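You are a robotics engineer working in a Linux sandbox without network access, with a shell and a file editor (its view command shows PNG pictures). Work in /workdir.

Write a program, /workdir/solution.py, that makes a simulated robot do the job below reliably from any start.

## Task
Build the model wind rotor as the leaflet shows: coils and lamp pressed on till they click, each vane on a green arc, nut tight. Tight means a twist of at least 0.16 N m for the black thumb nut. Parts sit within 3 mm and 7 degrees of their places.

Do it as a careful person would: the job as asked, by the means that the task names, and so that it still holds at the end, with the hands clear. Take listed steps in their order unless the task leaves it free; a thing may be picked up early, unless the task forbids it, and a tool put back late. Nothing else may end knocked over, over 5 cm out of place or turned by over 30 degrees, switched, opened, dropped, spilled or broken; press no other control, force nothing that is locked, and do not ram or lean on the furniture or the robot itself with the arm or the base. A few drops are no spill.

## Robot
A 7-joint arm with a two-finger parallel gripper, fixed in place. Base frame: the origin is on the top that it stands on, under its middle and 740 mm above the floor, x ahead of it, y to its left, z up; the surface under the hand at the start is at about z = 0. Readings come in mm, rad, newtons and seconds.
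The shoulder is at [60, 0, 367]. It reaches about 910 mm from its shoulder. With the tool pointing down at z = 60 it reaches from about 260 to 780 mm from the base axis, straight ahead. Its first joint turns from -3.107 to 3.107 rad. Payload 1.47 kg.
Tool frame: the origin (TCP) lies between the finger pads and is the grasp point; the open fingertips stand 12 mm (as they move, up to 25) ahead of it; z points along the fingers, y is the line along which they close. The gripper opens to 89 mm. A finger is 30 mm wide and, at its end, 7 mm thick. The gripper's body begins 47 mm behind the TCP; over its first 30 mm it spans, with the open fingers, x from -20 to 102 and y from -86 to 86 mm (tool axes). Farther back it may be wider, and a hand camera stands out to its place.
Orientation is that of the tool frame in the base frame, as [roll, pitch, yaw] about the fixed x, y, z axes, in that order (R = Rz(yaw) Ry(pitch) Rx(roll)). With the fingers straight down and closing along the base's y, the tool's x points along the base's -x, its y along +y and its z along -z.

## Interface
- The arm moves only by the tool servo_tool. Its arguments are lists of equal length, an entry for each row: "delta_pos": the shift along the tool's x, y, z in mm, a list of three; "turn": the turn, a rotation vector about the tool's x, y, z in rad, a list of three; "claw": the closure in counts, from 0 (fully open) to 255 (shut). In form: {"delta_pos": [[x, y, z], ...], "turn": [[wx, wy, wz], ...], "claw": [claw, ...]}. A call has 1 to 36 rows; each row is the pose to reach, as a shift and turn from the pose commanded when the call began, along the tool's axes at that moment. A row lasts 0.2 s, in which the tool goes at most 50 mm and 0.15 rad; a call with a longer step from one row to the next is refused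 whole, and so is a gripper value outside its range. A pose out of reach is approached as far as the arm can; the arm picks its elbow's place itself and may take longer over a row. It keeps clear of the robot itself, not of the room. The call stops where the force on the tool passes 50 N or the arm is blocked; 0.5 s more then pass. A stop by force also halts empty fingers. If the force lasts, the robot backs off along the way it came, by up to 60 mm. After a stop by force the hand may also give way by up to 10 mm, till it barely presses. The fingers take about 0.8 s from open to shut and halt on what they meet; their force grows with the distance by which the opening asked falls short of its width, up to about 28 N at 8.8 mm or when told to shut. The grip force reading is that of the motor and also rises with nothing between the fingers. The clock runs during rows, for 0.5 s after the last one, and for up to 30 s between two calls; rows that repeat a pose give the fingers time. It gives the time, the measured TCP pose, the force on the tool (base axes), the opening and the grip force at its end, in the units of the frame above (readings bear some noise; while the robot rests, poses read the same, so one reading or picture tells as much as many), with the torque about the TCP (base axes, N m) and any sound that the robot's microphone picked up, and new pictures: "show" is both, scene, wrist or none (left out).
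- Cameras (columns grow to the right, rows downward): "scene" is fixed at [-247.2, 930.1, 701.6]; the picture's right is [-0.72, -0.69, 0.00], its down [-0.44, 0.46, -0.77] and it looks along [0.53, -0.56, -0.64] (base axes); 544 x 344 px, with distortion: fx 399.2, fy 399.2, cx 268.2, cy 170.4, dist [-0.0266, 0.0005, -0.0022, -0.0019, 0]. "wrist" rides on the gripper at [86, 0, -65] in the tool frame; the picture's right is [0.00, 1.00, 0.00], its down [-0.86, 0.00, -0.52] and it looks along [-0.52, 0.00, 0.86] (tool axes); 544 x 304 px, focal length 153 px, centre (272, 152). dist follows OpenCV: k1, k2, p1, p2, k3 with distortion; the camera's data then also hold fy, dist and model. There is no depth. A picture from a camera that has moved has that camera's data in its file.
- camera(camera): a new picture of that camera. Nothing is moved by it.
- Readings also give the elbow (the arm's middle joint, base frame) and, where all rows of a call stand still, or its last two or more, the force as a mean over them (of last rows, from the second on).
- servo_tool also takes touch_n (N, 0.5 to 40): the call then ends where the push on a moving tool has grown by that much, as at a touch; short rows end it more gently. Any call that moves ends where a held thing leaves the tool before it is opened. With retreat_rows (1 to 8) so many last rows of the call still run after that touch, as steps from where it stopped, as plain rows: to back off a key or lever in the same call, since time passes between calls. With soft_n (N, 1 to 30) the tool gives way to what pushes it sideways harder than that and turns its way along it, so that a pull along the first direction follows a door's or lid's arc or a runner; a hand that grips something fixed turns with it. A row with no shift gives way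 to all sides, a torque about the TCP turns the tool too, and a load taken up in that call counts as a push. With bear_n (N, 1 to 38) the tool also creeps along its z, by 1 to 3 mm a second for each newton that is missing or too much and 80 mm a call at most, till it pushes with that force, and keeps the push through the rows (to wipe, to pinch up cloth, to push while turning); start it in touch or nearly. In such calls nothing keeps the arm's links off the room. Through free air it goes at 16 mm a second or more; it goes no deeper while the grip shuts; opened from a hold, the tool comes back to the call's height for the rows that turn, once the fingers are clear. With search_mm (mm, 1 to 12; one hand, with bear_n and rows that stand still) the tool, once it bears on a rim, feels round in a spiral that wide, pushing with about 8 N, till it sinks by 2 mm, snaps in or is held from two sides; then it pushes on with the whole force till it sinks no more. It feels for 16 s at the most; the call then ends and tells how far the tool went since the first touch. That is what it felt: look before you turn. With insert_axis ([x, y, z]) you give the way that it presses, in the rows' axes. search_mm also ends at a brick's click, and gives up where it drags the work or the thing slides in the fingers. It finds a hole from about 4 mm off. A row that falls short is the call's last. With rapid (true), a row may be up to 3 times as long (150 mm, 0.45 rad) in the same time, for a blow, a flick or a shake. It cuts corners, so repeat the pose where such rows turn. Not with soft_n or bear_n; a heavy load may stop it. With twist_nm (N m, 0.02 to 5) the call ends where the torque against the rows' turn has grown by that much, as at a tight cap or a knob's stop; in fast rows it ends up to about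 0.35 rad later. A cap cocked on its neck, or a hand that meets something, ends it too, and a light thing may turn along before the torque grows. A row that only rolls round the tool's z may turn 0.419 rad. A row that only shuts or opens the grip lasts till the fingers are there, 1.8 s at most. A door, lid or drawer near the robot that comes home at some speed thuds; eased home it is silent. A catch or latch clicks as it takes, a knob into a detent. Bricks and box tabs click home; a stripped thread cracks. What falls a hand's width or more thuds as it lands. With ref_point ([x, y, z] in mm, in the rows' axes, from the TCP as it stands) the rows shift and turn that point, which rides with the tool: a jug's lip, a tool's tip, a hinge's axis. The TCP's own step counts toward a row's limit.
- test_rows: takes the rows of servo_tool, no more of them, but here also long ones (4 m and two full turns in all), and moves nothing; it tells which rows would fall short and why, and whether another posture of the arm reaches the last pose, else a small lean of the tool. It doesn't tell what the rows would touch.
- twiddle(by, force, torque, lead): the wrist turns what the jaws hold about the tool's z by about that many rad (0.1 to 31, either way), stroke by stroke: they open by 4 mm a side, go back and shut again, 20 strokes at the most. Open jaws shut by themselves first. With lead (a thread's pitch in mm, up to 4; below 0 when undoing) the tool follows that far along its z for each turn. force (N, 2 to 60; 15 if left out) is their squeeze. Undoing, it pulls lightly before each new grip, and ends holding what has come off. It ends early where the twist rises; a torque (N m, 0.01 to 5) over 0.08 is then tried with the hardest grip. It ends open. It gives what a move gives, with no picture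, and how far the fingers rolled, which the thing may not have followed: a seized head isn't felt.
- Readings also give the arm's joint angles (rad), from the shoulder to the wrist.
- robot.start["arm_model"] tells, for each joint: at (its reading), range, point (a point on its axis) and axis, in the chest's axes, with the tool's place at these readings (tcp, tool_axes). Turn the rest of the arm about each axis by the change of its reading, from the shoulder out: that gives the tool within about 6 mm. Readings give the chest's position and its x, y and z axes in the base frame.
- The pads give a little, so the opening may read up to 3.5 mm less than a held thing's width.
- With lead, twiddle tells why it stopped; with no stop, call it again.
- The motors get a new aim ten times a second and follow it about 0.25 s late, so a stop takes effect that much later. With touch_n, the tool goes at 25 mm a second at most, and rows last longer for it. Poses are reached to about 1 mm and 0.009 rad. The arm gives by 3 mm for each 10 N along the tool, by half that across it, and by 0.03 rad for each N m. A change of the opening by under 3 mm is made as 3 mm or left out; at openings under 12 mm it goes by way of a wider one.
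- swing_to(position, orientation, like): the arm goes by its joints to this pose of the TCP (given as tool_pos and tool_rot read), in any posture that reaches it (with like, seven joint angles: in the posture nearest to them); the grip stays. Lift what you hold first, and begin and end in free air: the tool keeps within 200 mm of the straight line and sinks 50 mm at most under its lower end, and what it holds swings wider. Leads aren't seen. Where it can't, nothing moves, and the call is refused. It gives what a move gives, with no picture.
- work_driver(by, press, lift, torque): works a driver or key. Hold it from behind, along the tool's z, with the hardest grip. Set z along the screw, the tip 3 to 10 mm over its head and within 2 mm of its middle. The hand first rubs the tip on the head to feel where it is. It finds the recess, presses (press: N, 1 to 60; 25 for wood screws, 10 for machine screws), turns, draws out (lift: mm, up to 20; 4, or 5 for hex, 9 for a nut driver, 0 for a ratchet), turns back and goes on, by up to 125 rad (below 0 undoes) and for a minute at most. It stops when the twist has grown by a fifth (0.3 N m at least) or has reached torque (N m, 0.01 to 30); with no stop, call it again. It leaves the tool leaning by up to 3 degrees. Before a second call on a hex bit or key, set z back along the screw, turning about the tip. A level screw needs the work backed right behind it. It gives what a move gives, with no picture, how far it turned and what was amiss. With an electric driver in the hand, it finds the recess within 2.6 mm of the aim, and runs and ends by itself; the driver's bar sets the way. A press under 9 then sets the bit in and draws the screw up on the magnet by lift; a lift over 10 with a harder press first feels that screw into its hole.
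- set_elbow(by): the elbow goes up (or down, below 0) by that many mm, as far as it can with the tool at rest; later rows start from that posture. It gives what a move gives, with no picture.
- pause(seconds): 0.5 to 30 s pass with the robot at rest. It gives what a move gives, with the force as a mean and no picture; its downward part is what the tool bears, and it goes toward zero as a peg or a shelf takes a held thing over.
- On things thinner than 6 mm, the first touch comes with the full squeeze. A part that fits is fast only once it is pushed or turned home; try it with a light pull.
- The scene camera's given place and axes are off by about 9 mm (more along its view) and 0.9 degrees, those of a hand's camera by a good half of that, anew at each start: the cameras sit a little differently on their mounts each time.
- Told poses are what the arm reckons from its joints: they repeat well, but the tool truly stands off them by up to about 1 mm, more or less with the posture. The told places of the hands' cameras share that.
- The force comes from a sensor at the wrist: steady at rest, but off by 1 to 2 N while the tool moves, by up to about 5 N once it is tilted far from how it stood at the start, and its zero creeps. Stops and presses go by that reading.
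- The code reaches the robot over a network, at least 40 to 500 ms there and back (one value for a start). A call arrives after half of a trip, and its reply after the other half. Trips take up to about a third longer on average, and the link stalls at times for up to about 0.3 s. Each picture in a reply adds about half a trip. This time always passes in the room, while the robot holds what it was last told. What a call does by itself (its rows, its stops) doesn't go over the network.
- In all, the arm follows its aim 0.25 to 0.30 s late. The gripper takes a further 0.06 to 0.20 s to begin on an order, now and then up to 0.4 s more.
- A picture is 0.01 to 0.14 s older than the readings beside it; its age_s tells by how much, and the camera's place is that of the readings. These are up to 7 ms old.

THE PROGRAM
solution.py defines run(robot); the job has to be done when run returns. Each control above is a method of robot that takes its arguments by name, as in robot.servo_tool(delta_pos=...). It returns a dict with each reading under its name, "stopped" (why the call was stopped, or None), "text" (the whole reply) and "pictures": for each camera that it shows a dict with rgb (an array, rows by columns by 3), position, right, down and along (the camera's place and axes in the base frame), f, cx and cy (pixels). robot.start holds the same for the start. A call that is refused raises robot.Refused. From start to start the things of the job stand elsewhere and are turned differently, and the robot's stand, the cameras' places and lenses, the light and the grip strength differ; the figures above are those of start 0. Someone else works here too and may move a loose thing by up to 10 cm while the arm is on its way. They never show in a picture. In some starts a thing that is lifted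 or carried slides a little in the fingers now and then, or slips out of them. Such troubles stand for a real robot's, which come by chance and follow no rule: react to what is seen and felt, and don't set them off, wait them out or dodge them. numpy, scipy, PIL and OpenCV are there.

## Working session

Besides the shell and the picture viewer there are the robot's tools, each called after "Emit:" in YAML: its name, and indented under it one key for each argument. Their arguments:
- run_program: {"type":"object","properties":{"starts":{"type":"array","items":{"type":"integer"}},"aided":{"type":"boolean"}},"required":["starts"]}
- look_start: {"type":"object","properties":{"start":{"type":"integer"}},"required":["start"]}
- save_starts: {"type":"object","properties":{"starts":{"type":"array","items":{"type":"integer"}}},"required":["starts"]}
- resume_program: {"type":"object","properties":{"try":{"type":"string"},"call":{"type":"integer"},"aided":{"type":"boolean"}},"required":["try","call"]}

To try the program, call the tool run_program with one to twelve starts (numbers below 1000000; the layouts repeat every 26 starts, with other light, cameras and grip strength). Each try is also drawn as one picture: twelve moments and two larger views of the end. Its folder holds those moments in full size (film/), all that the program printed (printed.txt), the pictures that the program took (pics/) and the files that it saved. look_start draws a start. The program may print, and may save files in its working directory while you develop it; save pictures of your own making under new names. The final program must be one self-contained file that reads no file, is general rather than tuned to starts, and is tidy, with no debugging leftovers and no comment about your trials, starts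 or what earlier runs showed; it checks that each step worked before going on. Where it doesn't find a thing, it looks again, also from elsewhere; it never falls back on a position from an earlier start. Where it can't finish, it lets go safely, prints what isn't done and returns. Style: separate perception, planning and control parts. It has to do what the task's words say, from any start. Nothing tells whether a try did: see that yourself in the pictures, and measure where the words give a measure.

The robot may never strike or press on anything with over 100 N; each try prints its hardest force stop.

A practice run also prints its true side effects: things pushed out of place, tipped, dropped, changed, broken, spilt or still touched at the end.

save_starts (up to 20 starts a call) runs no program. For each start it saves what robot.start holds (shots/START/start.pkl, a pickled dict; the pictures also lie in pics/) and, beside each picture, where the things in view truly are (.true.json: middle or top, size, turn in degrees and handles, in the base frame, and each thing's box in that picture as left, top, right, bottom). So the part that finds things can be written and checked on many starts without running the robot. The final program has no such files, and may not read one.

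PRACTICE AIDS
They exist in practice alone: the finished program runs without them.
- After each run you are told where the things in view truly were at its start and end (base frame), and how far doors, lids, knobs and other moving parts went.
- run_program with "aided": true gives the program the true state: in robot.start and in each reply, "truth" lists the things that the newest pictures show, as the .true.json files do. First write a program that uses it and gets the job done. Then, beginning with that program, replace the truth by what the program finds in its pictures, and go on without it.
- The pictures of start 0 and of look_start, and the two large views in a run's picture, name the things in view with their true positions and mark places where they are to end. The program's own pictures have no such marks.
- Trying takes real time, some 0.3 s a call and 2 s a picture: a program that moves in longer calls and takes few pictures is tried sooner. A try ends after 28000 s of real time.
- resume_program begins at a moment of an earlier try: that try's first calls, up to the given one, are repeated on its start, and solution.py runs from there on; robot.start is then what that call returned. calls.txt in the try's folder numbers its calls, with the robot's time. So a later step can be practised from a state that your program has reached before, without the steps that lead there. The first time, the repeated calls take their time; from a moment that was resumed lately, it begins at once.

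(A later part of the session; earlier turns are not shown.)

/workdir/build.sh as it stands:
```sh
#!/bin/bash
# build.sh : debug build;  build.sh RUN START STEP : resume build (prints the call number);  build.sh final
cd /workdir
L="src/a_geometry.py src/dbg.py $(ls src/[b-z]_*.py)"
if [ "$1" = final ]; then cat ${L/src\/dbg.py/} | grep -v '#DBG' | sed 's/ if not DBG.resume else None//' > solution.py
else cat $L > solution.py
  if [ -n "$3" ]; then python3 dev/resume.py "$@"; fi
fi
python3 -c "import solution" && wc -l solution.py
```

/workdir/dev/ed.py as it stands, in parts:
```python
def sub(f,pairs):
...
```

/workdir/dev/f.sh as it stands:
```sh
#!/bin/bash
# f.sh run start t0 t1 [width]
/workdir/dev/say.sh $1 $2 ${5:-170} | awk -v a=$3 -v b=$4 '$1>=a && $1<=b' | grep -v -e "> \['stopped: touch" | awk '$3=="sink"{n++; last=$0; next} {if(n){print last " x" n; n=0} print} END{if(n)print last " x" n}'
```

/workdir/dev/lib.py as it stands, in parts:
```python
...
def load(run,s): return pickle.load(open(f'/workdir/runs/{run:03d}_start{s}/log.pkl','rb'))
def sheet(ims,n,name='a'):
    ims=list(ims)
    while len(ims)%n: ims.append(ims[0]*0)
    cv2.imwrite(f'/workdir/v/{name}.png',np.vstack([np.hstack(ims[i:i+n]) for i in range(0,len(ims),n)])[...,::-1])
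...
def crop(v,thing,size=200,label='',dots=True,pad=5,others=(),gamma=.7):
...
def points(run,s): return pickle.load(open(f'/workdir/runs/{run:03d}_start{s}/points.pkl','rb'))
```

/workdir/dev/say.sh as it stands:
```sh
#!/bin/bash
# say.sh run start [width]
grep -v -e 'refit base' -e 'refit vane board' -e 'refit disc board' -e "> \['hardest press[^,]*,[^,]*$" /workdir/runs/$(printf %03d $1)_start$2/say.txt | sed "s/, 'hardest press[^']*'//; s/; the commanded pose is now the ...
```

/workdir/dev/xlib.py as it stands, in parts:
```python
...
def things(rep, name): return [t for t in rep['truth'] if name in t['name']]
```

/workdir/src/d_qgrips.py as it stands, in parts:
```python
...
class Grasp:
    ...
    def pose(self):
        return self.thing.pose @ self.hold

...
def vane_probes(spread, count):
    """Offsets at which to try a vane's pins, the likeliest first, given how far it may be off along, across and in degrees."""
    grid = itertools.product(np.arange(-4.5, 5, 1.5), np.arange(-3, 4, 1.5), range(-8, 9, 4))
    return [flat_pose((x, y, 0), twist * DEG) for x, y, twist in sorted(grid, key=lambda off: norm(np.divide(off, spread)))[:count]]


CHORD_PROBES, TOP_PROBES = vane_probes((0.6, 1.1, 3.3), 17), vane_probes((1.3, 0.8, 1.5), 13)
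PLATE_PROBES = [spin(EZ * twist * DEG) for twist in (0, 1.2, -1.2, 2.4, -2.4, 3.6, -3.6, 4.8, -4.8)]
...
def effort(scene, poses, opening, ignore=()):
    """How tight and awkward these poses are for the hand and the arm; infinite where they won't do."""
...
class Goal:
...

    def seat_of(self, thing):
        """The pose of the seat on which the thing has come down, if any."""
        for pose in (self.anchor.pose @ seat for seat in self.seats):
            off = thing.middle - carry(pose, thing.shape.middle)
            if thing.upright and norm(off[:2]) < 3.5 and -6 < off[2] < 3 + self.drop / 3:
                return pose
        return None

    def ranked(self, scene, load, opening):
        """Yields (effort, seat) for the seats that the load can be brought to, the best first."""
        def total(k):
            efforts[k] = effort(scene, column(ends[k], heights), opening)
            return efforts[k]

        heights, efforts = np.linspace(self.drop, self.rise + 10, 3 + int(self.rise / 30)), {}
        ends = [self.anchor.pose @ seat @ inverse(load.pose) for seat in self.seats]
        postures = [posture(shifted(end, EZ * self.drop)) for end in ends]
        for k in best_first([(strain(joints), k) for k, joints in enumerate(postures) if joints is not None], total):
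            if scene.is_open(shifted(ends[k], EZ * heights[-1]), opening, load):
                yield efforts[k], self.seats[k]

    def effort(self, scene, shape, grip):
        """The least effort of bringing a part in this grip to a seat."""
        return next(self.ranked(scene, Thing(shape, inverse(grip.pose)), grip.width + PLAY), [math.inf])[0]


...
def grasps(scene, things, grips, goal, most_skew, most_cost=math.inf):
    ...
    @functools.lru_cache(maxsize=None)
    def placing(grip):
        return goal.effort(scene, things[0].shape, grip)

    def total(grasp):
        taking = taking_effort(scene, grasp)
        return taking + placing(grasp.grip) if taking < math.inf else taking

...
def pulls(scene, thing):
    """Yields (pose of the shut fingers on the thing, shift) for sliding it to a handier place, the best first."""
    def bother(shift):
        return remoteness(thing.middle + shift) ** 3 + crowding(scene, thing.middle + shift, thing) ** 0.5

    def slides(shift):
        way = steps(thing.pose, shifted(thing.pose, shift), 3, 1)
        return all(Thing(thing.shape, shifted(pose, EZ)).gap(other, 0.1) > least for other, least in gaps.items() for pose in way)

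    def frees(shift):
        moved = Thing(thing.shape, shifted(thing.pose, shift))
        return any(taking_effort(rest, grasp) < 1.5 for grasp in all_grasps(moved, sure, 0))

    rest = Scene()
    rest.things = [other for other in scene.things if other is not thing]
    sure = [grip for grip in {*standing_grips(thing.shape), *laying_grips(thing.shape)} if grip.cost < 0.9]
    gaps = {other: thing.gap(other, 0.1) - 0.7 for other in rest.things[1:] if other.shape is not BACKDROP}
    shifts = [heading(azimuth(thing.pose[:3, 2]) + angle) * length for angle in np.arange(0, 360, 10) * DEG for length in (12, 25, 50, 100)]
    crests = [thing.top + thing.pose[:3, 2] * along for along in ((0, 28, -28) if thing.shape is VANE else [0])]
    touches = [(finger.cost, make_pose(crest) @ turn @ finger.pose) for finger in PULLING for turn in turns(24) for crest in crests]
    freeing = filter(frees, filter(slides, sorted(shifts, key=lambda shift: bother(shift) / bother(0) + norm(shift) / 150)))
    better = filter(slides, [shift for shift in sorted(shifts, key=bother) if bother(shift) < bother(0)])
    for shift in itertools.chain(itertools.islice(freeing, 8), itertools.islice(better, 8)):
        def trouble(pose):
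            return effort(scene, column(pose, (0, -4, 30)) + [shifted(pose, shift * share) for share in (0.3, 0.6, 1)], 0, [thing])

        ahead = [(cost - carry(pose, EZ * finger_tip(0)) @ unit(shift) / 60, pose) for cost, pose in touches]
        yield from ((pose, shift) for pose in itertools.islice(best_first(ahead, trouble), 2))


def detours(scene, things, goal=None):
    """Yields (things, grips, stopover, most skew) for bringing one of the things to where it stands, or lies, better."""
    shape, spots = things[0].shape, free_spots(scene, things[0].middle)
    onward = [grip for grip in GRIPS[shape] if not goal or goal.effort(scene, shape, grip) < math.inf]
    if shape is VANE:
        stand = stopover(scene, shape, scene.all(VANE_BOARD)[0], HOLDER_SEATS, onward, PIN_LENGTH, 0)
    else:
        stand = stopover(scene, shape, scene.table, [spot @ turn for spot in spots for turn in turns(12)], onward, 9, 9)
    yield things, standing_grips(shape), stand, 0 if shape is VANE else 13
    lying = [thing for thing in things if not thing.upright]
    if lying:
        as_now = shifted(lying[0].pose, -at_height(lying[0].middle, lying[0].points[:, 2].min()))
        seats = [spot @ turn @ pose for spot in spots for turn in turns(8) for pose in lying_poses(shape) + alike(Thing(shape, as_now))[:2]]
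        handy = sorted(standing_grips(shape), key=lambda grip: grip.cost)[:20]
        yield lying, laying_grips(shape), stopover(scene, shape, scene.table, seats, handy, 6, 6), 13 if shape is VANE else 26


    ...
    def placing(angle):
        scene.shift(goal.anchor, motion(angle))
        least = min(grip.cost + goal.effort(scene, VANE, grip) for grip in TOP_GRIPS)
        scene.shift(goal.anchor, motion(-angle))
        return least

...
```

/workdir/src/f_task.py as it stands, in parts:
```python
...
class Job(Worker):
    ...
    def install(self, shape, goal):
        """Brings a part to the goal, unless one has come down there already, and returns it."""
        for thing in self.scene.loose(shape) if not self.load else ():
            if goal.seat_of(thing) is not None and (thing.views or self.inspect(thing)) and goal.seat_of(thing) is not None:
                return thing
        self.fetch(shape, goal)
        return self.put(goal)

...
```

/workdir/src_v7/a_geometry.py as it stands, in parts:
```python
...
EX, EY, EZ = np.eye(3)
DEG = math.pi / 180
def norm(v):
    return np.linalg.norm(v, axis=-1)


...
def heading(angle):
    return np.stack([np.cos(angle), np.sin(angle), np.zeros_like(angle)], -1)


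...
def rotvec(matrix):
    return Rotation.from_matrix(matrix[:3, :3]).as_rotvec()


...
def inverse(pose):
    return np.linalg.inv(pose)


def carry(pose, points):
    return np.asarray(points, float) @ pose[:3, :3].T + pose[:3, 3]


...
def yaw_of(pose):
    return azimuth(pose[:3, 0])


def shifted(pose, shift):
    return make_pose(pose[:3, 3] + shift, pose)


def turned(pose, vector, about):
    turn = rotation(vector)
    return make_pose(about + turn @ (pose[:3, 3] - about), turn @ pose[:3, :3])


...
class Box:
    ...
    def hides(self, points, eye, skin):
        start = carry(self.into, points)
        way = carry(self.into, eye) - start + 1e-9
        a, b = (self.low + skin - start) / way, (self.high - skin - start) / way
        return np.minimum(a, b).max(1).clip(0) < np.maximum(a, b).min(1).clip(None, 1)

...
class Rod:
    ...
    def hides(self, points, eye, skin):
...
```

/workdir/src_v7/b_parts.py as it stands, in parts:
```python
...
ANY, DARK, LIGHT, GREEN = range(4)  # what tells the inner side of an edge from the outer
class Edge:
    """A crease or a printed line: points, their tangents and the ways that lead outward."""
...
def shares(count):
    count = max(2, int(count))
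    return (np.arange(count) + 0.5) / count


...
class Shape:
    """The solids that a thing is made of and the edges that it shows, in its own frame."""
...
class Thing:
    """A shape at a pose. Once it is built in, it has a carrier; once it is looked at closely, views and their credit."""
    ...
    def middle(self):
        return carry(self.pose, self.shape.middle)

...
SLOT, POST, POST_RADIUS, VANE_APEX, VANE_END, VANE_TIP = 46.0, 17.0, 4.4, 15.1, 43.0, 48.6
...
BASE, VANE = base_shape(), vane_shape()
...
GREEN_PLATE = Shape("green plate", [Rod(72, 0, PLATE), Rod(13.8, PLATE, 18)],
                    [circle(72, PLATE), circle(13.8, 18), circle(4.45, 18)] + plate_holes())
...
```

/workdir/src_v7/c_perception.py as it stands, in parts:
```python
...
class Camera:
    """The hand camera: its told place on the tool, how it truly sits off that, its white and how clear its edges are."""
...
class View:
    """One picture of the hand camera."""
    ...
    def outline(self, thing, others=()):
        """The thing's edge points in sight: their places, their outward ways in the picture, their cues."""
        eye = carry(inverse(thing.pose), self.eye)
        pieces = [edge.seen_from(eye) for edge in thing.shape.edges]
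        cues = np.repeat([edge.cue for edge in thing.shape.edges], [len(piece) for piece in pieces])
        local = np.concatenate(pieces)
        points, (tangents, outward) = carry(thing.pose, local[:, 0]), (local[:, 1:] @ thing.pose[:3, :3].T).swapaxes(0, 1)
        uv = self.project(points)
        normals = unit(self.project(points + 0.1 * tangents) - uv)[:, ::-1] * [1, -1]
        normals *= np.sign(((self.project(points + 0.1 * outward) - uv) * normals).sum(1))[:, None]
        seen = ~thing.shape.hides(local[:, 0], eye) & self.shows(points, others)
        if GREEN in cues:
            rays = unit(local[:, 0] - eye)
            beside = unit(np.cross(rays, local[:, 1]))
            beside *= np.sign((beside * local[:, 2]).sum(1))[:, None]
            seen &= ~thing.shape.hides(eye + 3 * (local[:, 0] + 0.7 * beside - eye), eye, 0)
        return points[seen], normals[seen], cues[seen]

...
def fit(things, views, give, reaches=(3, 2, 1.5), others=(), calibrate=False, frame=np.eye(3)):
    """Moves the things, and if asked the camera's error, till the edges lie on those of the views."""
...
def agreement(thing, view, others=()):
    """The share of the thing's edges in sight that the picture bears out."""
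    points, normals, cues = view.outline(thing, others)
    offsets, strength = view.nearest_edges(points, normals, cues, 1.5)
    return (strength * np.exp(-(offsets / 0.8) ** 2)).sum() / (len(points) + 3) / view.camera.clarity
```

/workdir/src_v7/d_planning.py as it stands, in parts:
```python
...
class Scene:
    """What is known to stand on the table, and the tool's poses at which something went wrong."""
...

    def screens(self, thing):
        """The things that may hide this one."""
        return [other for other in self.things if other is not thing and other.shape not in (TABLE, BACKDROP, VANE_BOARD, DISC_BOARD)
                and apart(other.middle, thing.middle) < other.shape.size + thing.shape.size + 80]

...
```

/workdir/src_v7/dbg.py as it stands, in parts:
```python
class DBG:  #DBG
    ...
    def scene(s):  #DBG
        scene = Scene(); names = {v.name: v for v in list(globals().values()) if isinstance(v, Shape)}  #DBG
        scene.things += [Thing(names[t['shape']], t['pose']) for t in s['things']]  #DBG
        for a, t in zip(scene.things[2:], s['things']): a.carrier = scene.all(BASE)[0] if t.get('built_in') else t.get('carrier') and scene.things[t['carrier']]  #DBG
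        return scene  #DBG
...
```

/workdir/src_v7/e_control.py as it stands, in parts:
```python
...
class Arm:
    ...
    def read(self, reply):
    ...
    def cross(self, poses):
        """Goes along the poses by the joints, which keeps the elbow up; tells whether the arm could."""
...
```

View /workdir/v/a.png

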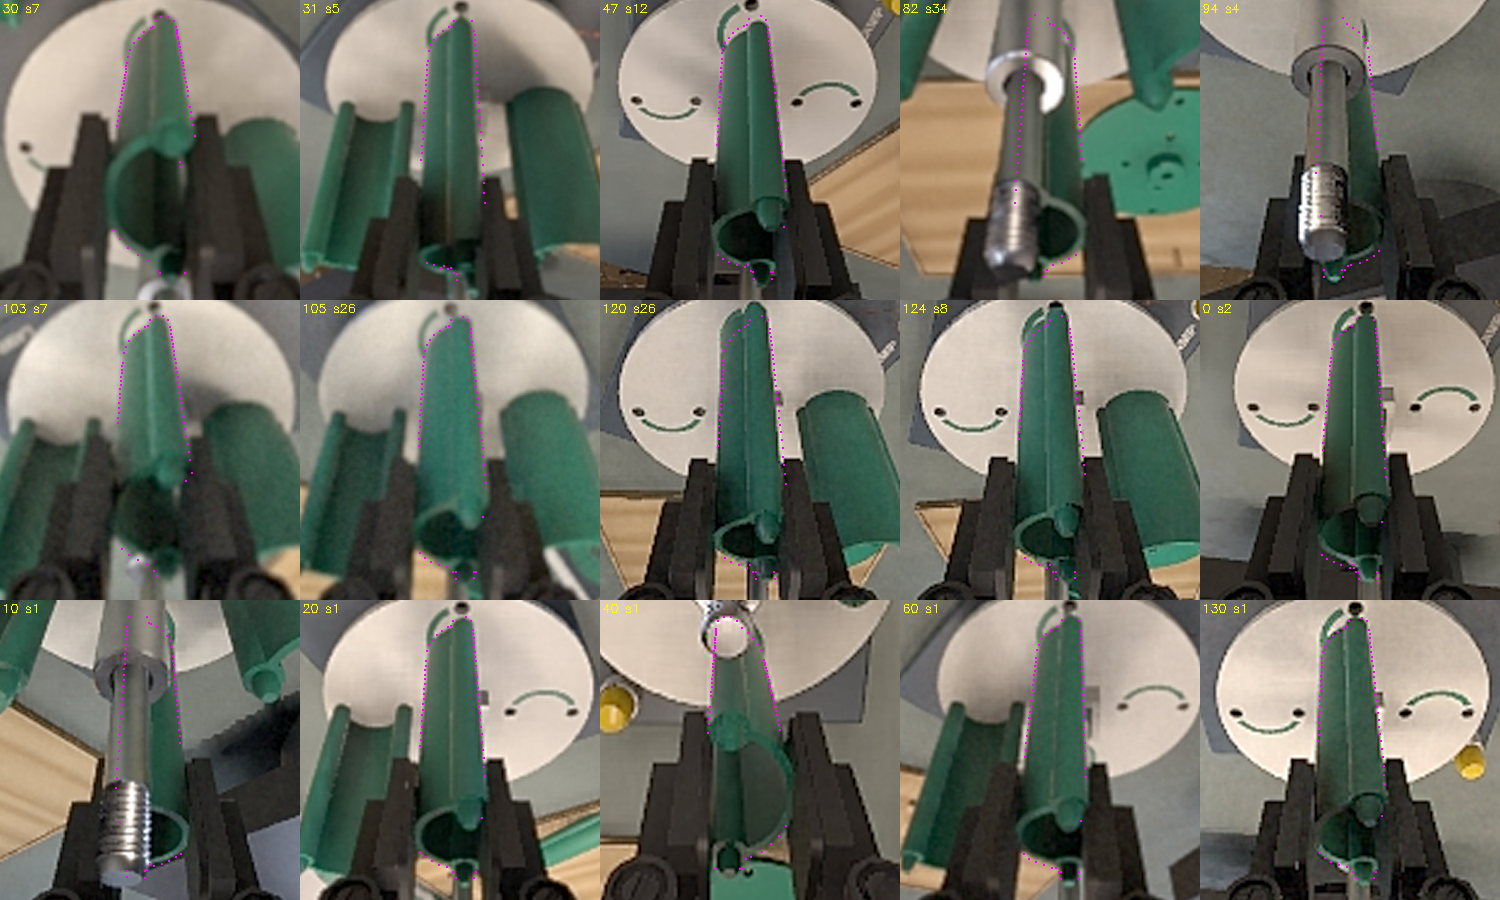

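```bash
cd /workdir && dev/f.sh 27 105 1060 1180 170 | grep -v "no route" | head -50; echo ......; dev/f.sh 27 105 1560 1700 170 | grep -v "no route" | head -50
```

```text
1064 #104 pre 0.71 ERR[0.3 0.3 0.3] yaw 0.1 tilt 180 [0.8 0.2 0.1 2.4 -0.2 0.8 -0.6] cost 0.0 0.0
1071 #104 gripped 19.5 [-0.5 0.1 -0.3] [0.5 0.8 0.8]
1074 #104 > ['stopped in row 2: the held thing left the tool']
1074 #104 SETBACK a part slipped out of the fingers
1092 #108 inspect vane -> vane 0.71 [274.3 282.3 16.3] [-0.5 0.3 1.2]  ERR[-0.7 0.3 0.3] yaw 0.4 tilt 90
1101 #109 pre 0.75 ERR[-0.7 0.2 -0 ] yaw 0.4 tilt 90 [0.7 0.5 0 2.2 0.4 1 0.4] cost 0.43 0.41
1109 #109 gripped 43.7 [-1.4 -0.3 -1.7] [-0.3 0.8 1.2]
1119 #110 load [62, 62, 0, 0] [0 0 -0] [-0 -0 0] ERR[0.5 -0.1 -0 ] yaw -0.1 tilt 1
1119 #110 refit holes 0.62 0.66 [0.2 -0.7 -0 ] 0.02 
1125 #110 sink -2 True [0.1 -0.5 -1.3] [-0.5 0.6 1.2] x1
1138 #112 inspect vane -> vane 0.76 [335.5 404.1 57.3] [0.4 -0.1 -0 ] level ERR[0.5 0.1 0.3] yaw 0.1 tilt 0
1143 #113 pre 0.83 ERR[0.5 0.1 0.3] yaw 0.1 tilt 0 [1 0.4 0 2 -0.2 0.9 -0.5] cost 0.0 0.0
1150 #113 gripped 19.5 [-0.1 0 0.1] [0 0.8 0.6]
1163 #114 load [64, 64, 0, 0] [-0 -0 -0] [-0 0 -0] ERR[0.8 -0.3 1.5] yaw -2.7 tilt 7
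1163 #114 refit white plate 0.76 0.81 [-0.1 -0.4 -0 ] 0.06 ERR[0.3 -0 0 ] yaw 0.3 tilt 0
1180 #114 sink -2 False [0.5 2.2 8 ] [0.1 0.8 1.3] x6
......
1563 #130 sink -2 False [0.7 0.3 -0 ] [-0.4 2.3 1.9] x1
1576 #132 refit white plate 0.81 0.84 [0 -0.1 -0 ] 0.53 ERR[0.2 -0 0 ] yaw 0.3 tilt 0
1576 #132 review 0.7 [0.1 -0.4 -0.4] 0.07 ERR[0.3 0.7 0 ] yaw 0.3 tilt 0
1576 #132 ===== 12 vane
1586 #134 inspect vane -> vane 0.85 [272 220.9 13.2] [0.4 0 -0.3]  ERR[0 -0.1 0.2] yaw 0.3 tilt 90
1595 #135 pre 0.71 ERR[-0 -0.1 0.5] yaw 0.2 tilt 90 [0.5 0.4 0 2.4 0.5 0.9 0 ] cost 0.89 0.72
1604 #135 gripped 43.7 [-0.7 0.4 -1.7] [-0.6 0.4 3.2]
1615 #136 load [59, 59, 0, 0] [-0 0 -0] [0 0 0] ERR[1.1 -0 0.2] yaw 0.1 tilt 179
1615 #136 refit holes 0.0 0.0 [0 0 0] 0.0 
1619 #136 sink -2 True [0.3 0.4 -1.1] [-0.4 1.7 2.5] x1
1632 #138 inspect vane -> vane 0.7 [345.7 405.4 57.3] [-0 0.5 -0 ] level ERR[0.7 0.4 0.3] yaw 0.9 tilt 180
1643 #139 pre 0.74 ERR[0.7 0.4 0.3] yaw 0.8 tilt 180 [0.9 0.3 0 2.3 0.3 0.4 2.2] cost 0.0 0.0
1651 #139 gripped 19.5 [-0.4 -0.7 -0.1] [0.3 2.4 0.3]
1663 #140 load [65, 65, 0, 0] [-0 -0 0] [0 0 0] ERR[0.5 0.4 1.2] yaw -2.7 tilt 175
1663 #140 refit white plate 0.84 0.85 [0 -0.2 0 ] -0.06 ERR[0.2 -0.2 0 ] yaw 0.2 tilt 0
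1686 #140 sink -2 False [-0.3 -2.1 2.7] [-0.5 2.1 1.1] x8
```

```bash
cd /workdir && grep -h " pre " runs/02[3-7]_start*/say.txt | grep yaw | awk '{for(i=1;i<=NF;i++) if($i=="tilt") print $(i+1)}' | sort -n | uniq -c | tr '\n' ';'; echo; cat dev/f.sh; ls runs | grep 027
```

```text
    170 0;      1 3;      1 74;      1 80;      2 81;      1 82;      3 83;      6 87;      4 89;    128 90;      3 91;      7 93;      2 98;      9 99;      2 100;     82 180;
#!/bin/bash
# f.sh run start t0 t1 [width]
/workdir/dev/say.sh $1 $2 ${5:-170} | awk -v a=$3 -v b=$4 '$1>=a && $1<=b' | grep -v -e "> \['stopped: touch" | awk '$3=="sink"{n++; last=$0; next} {if(n){print last " x" n; n=0} print} END{if(n)print last " x" n}'
027_start105
027_start106
027_start107
027_start108
027_start109
027_start110
027_start111
027_start112
```

```bash
cd /workdir
python3 - <<'E'
exec(open('/workdir/dev/ed.py').read())
sub('c_perception',[("            seen &= ~thing.shape.hides(eye + 3 * (local[:, 0] + 0.7 * beside - eye), eye, 0)","            seen &= (cues != GREEN) | ~thing.shape.hides(eye + 3 * (local[:, 0] + 0.7 * beside - eye), eye, 0)")])
E
cat dev/ed.py
cat > /tmp/t3.py <<'E'
exec(open('/workdir/dev/lib.py').read())
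O=[o for o in pickle.load(open('/workdir/dev/tops.pkl','rb')) if o['kind']=='T']
def mk(o):
    cam=Camera.__new__(Camera); vars(cam).update(o['cam'])
    if not hasattr(cam,'clarity'): cam.clarity=1.
    v=View(cam,o['pic'],o['pic']['opening']); return v,Thing(VANE,v.tool@o['pic']['load'])
bend, centre = 19.0, np.array([0, VANE_APEX - 19.0, 0])
wall, around = heading(math.pi / 2 + np.linspace(-1.05, 1.05, 14)), heading(2 * math.pi * shares(16))
edges=[]
for end in (EZ,-EZ):
    edges.append(Edge(centre + wall * bend + end * VANE_END, np.cross(EZ, wall), end, GREEN))
    edges.append(Edge(centre + wall * (bend-2) + end * VANE_END, np.cross(EZ, wall), -wall, LIGHT))
    for post in (POST*EX,-POST*EX): edges.append(Edge(post + around * POST_RADIUS + end * VANE_END, np.cross(EZ, around), end, GREEN))
ENDS=Shape('ends',VANE.solids,edges)
PC={}
def est(o):
    v,t=mk(o); key=(o['run'],o['start'])
    if key not in PC: PC[key]=points(*key)
    sc=DBG.scene(PC[key][o['pic']['step']]); others=sc.screens(t)
    res=[]
    for slide,tip in itertools.product((0,4,8),(0,4,-4,8,-8)):
        s=Thing(ENDS,turned(shifted(t.pose,-EZ*slide),v.tool[:3,1]*tip*DEG,t.middle+EZ*15))
        fit([s],[v],[3,.5,3,.004,.05,.03],(3,2,1.5),others,frame=v.tool[:3,:3])
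        res.append((agreement(s,v,others),s))
    n=Thing(ENDS,t.pose); fit([n],[v],[.4,.4,.5,.002,.002,.002],(2,1.5),others,frame=v.tool[:3,:3])
    best,s=max(res,key=lambda r:r[0])
    up=np.sign(t.pose[2,2]); foot=-up*EZ*VANE_TIP
    d=(carry(s.pose,foot)-carry(t.pose,foot)); ch=t.pose[:3,0]*np.sign(t.pose[:3,0]@v.tool[:3,0])
    P=v.outline(n,others)[0]
    return v,s,others,agreement(n,v,others),best,d@ch,d[2],rotvec(s.pose@inverse(t.pose))@v.tool[:3,1]/DEG,(P[:,2]<t.middle[2]).sum(),len(P)
if __name__=='__main__':
  ims=[]
  for k,o in enumerate(O):
    v,s,others,a,b,dx,dz,tip,nl,n=est(o)
    flag=o['sinks']>2 or o['fail']
    if flag or (abs(dx)>1.3 and b>a+.08):
        print(k,'BAD' if flag else '   ',o['sinks'],'%.2f %.2f dx %.1f dz %.1f tip %.1f'%(a,b,dx,dz,tip),nl,n,o['line'].split('ERR')[1]); ims.append(crop(v,s,300,'%d'%k,others=others))
  sheet(ims[:15],5)
E
OMP_NUM_THREADS=1 timeout 500 python3 /tmp/t3.py | head -70
```

```text
def sub(f,pairs):
    f=f if f.endswith('.py') else f+'.py'
    s=open('/workdir/src/'+f).read()
    for a,b in pairs:
        if isinstance(a,tuple): i=s.index(a[0]); j=s.index(a[1],i) if a[1] else len(s); s=s[:i]+b+s[j:]
        else:
            assert a in s,(f,a); s=s.replace(a,b)
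    open('/workdir/src/'+f,'w').write(s)
0     2 0.35 0.62 dx -1.6 dz -3.0 tip 0.1 12 34 [1.1 1.1 1.6] yaw 0.2 tilt 180
1     1 0.47 0.67 dx -1.8 dz -0.8 tip -0.2 12 34 [-0.9 0.6 0.5] yaw 0.2 tilt 180
3     1 0.39 0.60 dx 7.0 dz -2.7 tip 7.4 8 32 [ 0.5 -0.1 0.7] yaw -0.1 tilt 1
4     1 0.39 0.62 dx -2.0 dz -1.9 tip -0.3 12 34 [-0. 1.2 0.8] yaw 0.0 tilt 0
5     1 0.47 0.58 dx -1.5 dz 0.1 tip -0.8 12 34 [-0.1 0.1 -0.3] yaw -0.1 tilt 180
6     1 0.47 0.61 dx 4.8 dz -0.3 tip 3.3 2 23 [1. 0.6 0.8] yaw 0.3 tilt 177
7     2 0.22 0.61 dx 2.4 dz -1.3 tip 0.7 3 24 [0.6 0.4 1.6] yaw -0.7 tilt 179
8     1 0.39 0.63 dx -2.2 dz -1.9 tip -0.3 12 34 [-0.6 1.5 1.2] yaw 0.3 tilt 1
9     1 0.47 0.68 dx -1.5 dz -1.3 tip -0.1 12 34 [0.8 0.7 0.8] yaw -0.7 tilt 180
11     1 0.48 0.57 dx -1.9 dz 0.7 tip -1.7 13 37 [0.7 0.8 0.4] yaw -0.9 tilt 179
12     1 0.47 0.67 dx 3.8 dz 0.8 tip 2.1 6 29 [0.9 0.3 0.3] yaw 0.7 tilt 179
13     1 0.44 0.64 dx -2.3 dz -2.1 tip -0.1 14 35 [ 0.7 -0.4 0.5] yaw -0.3 tilt 0
14     1 0.49 0.62 dx 5.7 dz 0.7 tip 3.3 4 27 [0.1 0.2 0.4] yaw 0.1 tilt 0
15     1 0.46 0.60 dx -5.4 dz -1.3 tip -3.1 0 14 [0.5 0.2 0.5] yaw 0.2 tilt 179
17     1 0.44 0.57 dx -3.1 dz -1.8 tip -0.4 13 34 [1.4 0.9 0.9] yaw -0.8 tilt 1
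19     1 0.50 0.64 dx -2.3 dz -1.8 tip -0.1 12 34 [0.7 0.5 0.1] yaw 0.4 tilt 179
20     1 0.62 0.75 dx -2.3 dz -1.7 tip -0.1 12 34 [ 0.1 -1.5 0.2] yaw 0.1 tilt 1
21     1 0.53 0.69 dx -2.4 dz -1.3 tip -0.7 12 34 [-0.4 0.3 0.2] yaw 0.7 tilt 179
22     1 0.29 0.54 dx -1.9 dz 0.4 tip -1.1 12 35 [0.6 1.4 0.4] yaw -0.6 tilt 180
23     1 0.42 0.51 dx -2.3 dz -1.6 tip -0.3 12 35 [-1.4 -0.2 0. ] yaw 0.4 tilt 179
24     1 0.38 0.52 dx 4.8 dz 0.8 tip 2.5 8 32 [-0.6 0.5 0.3] yaw 1.3 tilt 1
29     1 0.37 0.59 dx 3.8 dz -0.7 tip 2.0 2 24 [ 0.1 -1.1 1.2] yaw -0.1 tilt 1
30 BAD 7 0.69 0.73 dx -0.8 dz -2.0 tip 0.3 2 25 [0.4 0.5 0.5] yaw -0.2 tilt 180
31 BAD 5 0.14 0.35 dx 9.0 dz 2.2 tip 7.8 1 20 [ 0.7 2. -1. ] yaw -6.0 tilt 5
33     1 0.49 0.75 dx -1.9 dz -1.2 tip -0.5 13 35 [0.6 0.3 1.1] yaw -0.1 tilt 180
35     1 0.34 0.46 dx -8.0 dz 0.7 tip -6.6 1 23 [-0.4 -0.1 0.6] yaw -0.6 tilt 179
36     1 0.24 0.48 dx -1.9 dz 0.4 tip -2.0 12 34 [-0.6 0.8 1.1] yaw 0.3 tilt 1
37     1 0.47 0.84 dx -2.4 dz -2.4 tip 0.3 12 34 [-0. 0.6 1. ] yaw 0.2 tilt 180
40     1 0.38 0.48 dx 5.4 dz 0.1 tip 3.9 1 26 [-0.4 0.6 0.3] yaw 0.4 tilt 0
41     1 0.37 0.56 dx -4.7 dz 0.4 tip -3.9 0 20 [ 0.4 -0.1 0.8] yaw 0.4 tilt 0
44     1 0.30 0.61 dx -2.1 dz -2.8 tip 0.4 13 35 [0.3 1.2 1.3] yaw 0.6 tilt 179
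45     1 0.42 0.78 dx -1.4 dz -2.4 tip 0.7 13 35 [-0.4 0.6 1.1] yaw 0.3 tilt 0
47 BAD 12 0.29 0.67 dx -5.3 dz -0.9 tip -3.6 13 36 [2.1 0.7 1.3] yaw 0.6 tilt 3
48     1 0.63 0.72 dx 4.2 dz 0.6 tip 2.3 4 28 [-0.6 -0.3 0.1] yaw 0.5 tilt 0
52     1 0.57 0.73 dx -1.9 dz -1.6 tip -0.2 12 34 [ 0.1 -0.5 0.9] yaw -0.1 tilt 1
53     1 0.52 0.75 dx -2.5 dz -1.6 tip -0.6 12 34 [ 0. -0.1 1.2] yaw 0.1 tilt 180
55     1 0.30 0.59 dx -1.5 dz -1.8 tip -0.2 13 35 [-1.4 1.5 0.4] yaw 0.4 tilt 179
56     2 0.54 0.62 dx -2.1 dz -1.2 tip -0.6 13 36 [0.4 1. 0.7] yaw 0.7 tilt 179
59     1 0.32 0.53 dx -1.4 dz -1.4 tip -0.4 12 35 [-0.9 -0.3 1.5] yaw 0.3 tilt 1
60     1 0.42 0.73 dx -1.8 dz -2.2 tip 0.2 12 35 [ 0.3 -0.3 0.9] yaw 0.4 tilt 180
61     1 0.52 0.83 dx -1.7 dz -1.5 tip 0.0 12 34 [-0.3 -0.9 0.5] yaw 0.9 tilt 0
65     1 0.64 0.77 dx -1.9 dz -1.6 tip -0.3 6 29 [-0.1 0.2 0.5] yaw 0.2 tilt 179
70     1 0.49 0.65 dx 5.8 dz -0.1 tip 4.2 5 28 [-0.3 0.2 0.3] yaw 0.4 tilt 179
71     1 0.36 0.49 dx -2.8 dz -2.4 tip -0.5 13 35 [-0.2 1.8 1.6] yaw -0.4 tilt 179
72     2 0.36 0.57 dx -4.2 dz -0.3 tip -3.7 1 23 [-0.5 1. 2.4] yaw -0.6 tilt 0
73     1 0.41 0.75 dx -2.8 dz -2.8 tip 0.3 13 35 [-0.4 -0.4 1.5] yaw 0.4 tilt 180
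75     1 0.33 0.49 dx -4.4 dz -0.1 tip -3.5 1 21 [-0.7 0.1 0.8] yaw -0.1 tilt 180
79     2 0.41 0.57 dx -2.5 dz -0.8 tip -1.4 12 33 [-0.1 0.4 0.3] yaw 1.0 tilt 179
81     1 0.53 0.76 dx -2.5 dz -1.9 tip -0.3 12 33 [-0. -0.1 0.8] yaw 0.3 tilt 179
82 BAD 34 0.72 0.76 dx -1.6 dz -1.5 tip -0.2 3 23 [0.9 2.4 1.6] yaw -0.6 tilt 178
83 BAD 34 0.12 0.77 dx 0.6 dz -5.8 tip -0.2 2 19 [2.6 1.9 6.1] yaw -0.9 tilt 176
84 BAD 28 0.05 0.45 dx 0.7 dz -5.7 tip -0.0 12 33 [3.8 1.3 6.1] yaw -0.9 tilt 175
85     1 0.24 0.39 dx 5.5 dz 0.2 tip 3.2 6 28 [ 1.1 -0.2 0.7] yaw 0.6 tilt 179
87     1 0.61 0.78 dx -1.8 dz -1.2 tip -0.1 12 34 [-0.7 0.7 0.6] yaw 0.6 tilt 180
89     1 0.32 0.46 dx 8.8 dz 0.2 tip 7.8 3 23 [ 0.2 -0.7 0.5] yaw -0.5 tilt 0
90     1 0.42 0.60 dx 4.5 dz 0.8 tip 2.3 8 32 [0.2 0.9 0.1] yaw 0.6 tilt 0
91     1 0.34 0.51 dx 3.8 dz -0.4 tip 1.8 3 25 [-0.4 0. 0.8] yaw -0.5 tilt 1
92     1 0.46 0.59 dx 5.1 dz -0.3 tip 3.8 10 35 [-0.1 -0.4 0.7] yaw 0.5 tilt 0
94 BAD 4 0.20 0.46 dx -3.9 dz -1.0 tip -3.0 2 24 [-0.6 -0. 1.4] yaw -0.6 tilt 179
98     1 0.51 0.60 dx 2.2 dz -1.5 tip 1.6 14 37 [-0. 0.4 1.3] yaw -0.0 tilt 179
100     1 0.26 0.54 dx 3.9 dz -0.7 tip 2.0 4 26 [ 0.1 -0.5 1.2] yaw 0.1 tilt 179
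102     1 0.44 0.62 dx 5.4 dz 0.0 tip 3.9 5 29 [1.7 0.5 2. ] yaw 0.6 tilt 0
103 BAD 7 0.25 0.53 dx -3.0 dz -3.3 tip -1.2 14 36 [ 0.4 -0.8 1.8] yaw 0.5 tilt 0
105 BAD 26 0.42 0.63 dx -1.7 dz -1.9 tip 0.1 4 26 [0.1 0.5 1. ] yaw -0.1 tilt 1
106 BAD 22 0.49 0.68 dx 0.9 dz -2.3 tip 3.7 9 30 [0.8 1. 1.5] yaw -1.9 tilt 4
108     1 0.36 0.74 dx -1.7 dz -1.3 tip -0.8 12 34 [ 0.9 -0.1 1.6] yaw 0.5 tilt 1
111     1 0.54 0.69 dx -1.6 dz -1.8 tip 0.2 12 34 [0.8 0.4 0.6] yaw -0.4 tilt 0
112     1 0.41 0.57 dx 3.6 dz 0.5 tip 2.1 7 31 [0. 0.6 1.1] yaw 0.7 tilt 179
113     2 0.49 0.76 dx -2.0 dz -2.7 tip -0.4 12 34 [ 1.3 -0.1 1.8] yaw 0.5 tilt 180
114     2 0.27 0.44 dx 10.5 dz 0.7 tip 8.6 4 26 [ 1.1 -0.5 0.3] yaw -0.5 tilt 2
```

```bash
cd /workdir && python3 - <<'E'
exec(open('/workdir/dev/ed.py').read())
sub('c_perception',[("seen &= (cues != GREEN) | ~thing","seen &= ~thing")])
sub('d_planning',[('''    def screens(self, thing):''','''    def without(self, *things):
        rest = Scene()
        rest.things, rest.mishaps = [thing for thing in self.things if thing not in things], self.mishaps
        return rest

    def screens(self, thing):''')])
sub('d_qgrips',[
("np.arange(-4.5, 5, 1.5), np.arange(-3, 4, 1.5)","np.arange(-6, 7, 1.5), np.arange(-3, 4, 1.5)"),
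("vane_probes((1.3, 0.8, 1.5), 13)","vane_probes((2.2, 0.75, 1.5), 19)"),
(('    def seat_of(self, thing):','    def ranked('),'''    def seat_of(self, thing, slack=0):
        """The pose of the seat on which the thing has come down, if any."""
        height = 3.2 if thing.shape in (VANE, GREEN_PLATE) else 7.5
        for pose in (self.anchor.pose @ seat for seat in self.seats):
            off = thing.middle - carry(pose, thing.shape.middle)
            if thing.upright and norm(off[:2]) < 3.5 + slack and -6 - slack < off[2] < height + slack:
                return pose
        return None

'''),
('''    def placing(grip):
        return goal.effort(scene, things[0].shape, grip)
''','''    def placing(thing, grip):
        return goal.effort(scene.without(thing), thing.shape, grip)
'''),
("taking + placing(grasp.grip)","taking + placing(grasp.thing, grasp.grip)"),
('''    rest = Scene()
    rest.things = [other for other in scene.things if other is not thing]
''','''    rest = scene.without(thing)
'''),
("if not goal or goal.effort(scene, shape, grip) < math.inf]","if not goal or goal.effort(scene.without(*things), shape, grip) < math.inf]"),
])
sub('f_task',[("if goal.seat_of(thing) is not None and (thing.views","if goal.seat_of(thing, 4) is not None and (thing.views")])
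E
cat > /tmp/t4.py <<'E'
exec(open('/workdir/dev/lib.py').read())
print([(round(p[0,3],1),round(p[1,3],1),round(yaw_of(p)/DEG)) for p in TOP_PROBES])
E
python3 /tmp/t4.py | sed 's/np.float64//g'; ./build.sh; (T=200 OMP_NUM_THREADS=1 timeout 400 python3 dev/mock.py 3 2>&1 | tail -5)
```

```text
[((0.0), (0.0), 0), ((-1.5), (0.0), 0), ((1.5), (0.0), 0), ((-3.0), (0.0), 0), ((3.0), (0.0), 0), ((0.0), (-1.5), 0), ((0.0), (1.5), 0), ((-4.5), (0.0), 0), ((4.5), (0.0), 0), ((-1.5), (-1.5), 0), ((-1.5), (1.5), 0), ((1.5), (-1.5), 0), ((1.5), (1.5), 0), ((-3.0), (-1.5), 0), ((-3.0), (1.5), 0), ((3.0), (-1.5), 0), ((3.0), (1.5), 0), ((0.0), (0.0), -4), ((0.0), (0.0), 4)]
2539 solution.py
3 cpu 40 sim 1056 calls 584 pics 134 noroute 0 The rotor is built. | 
```

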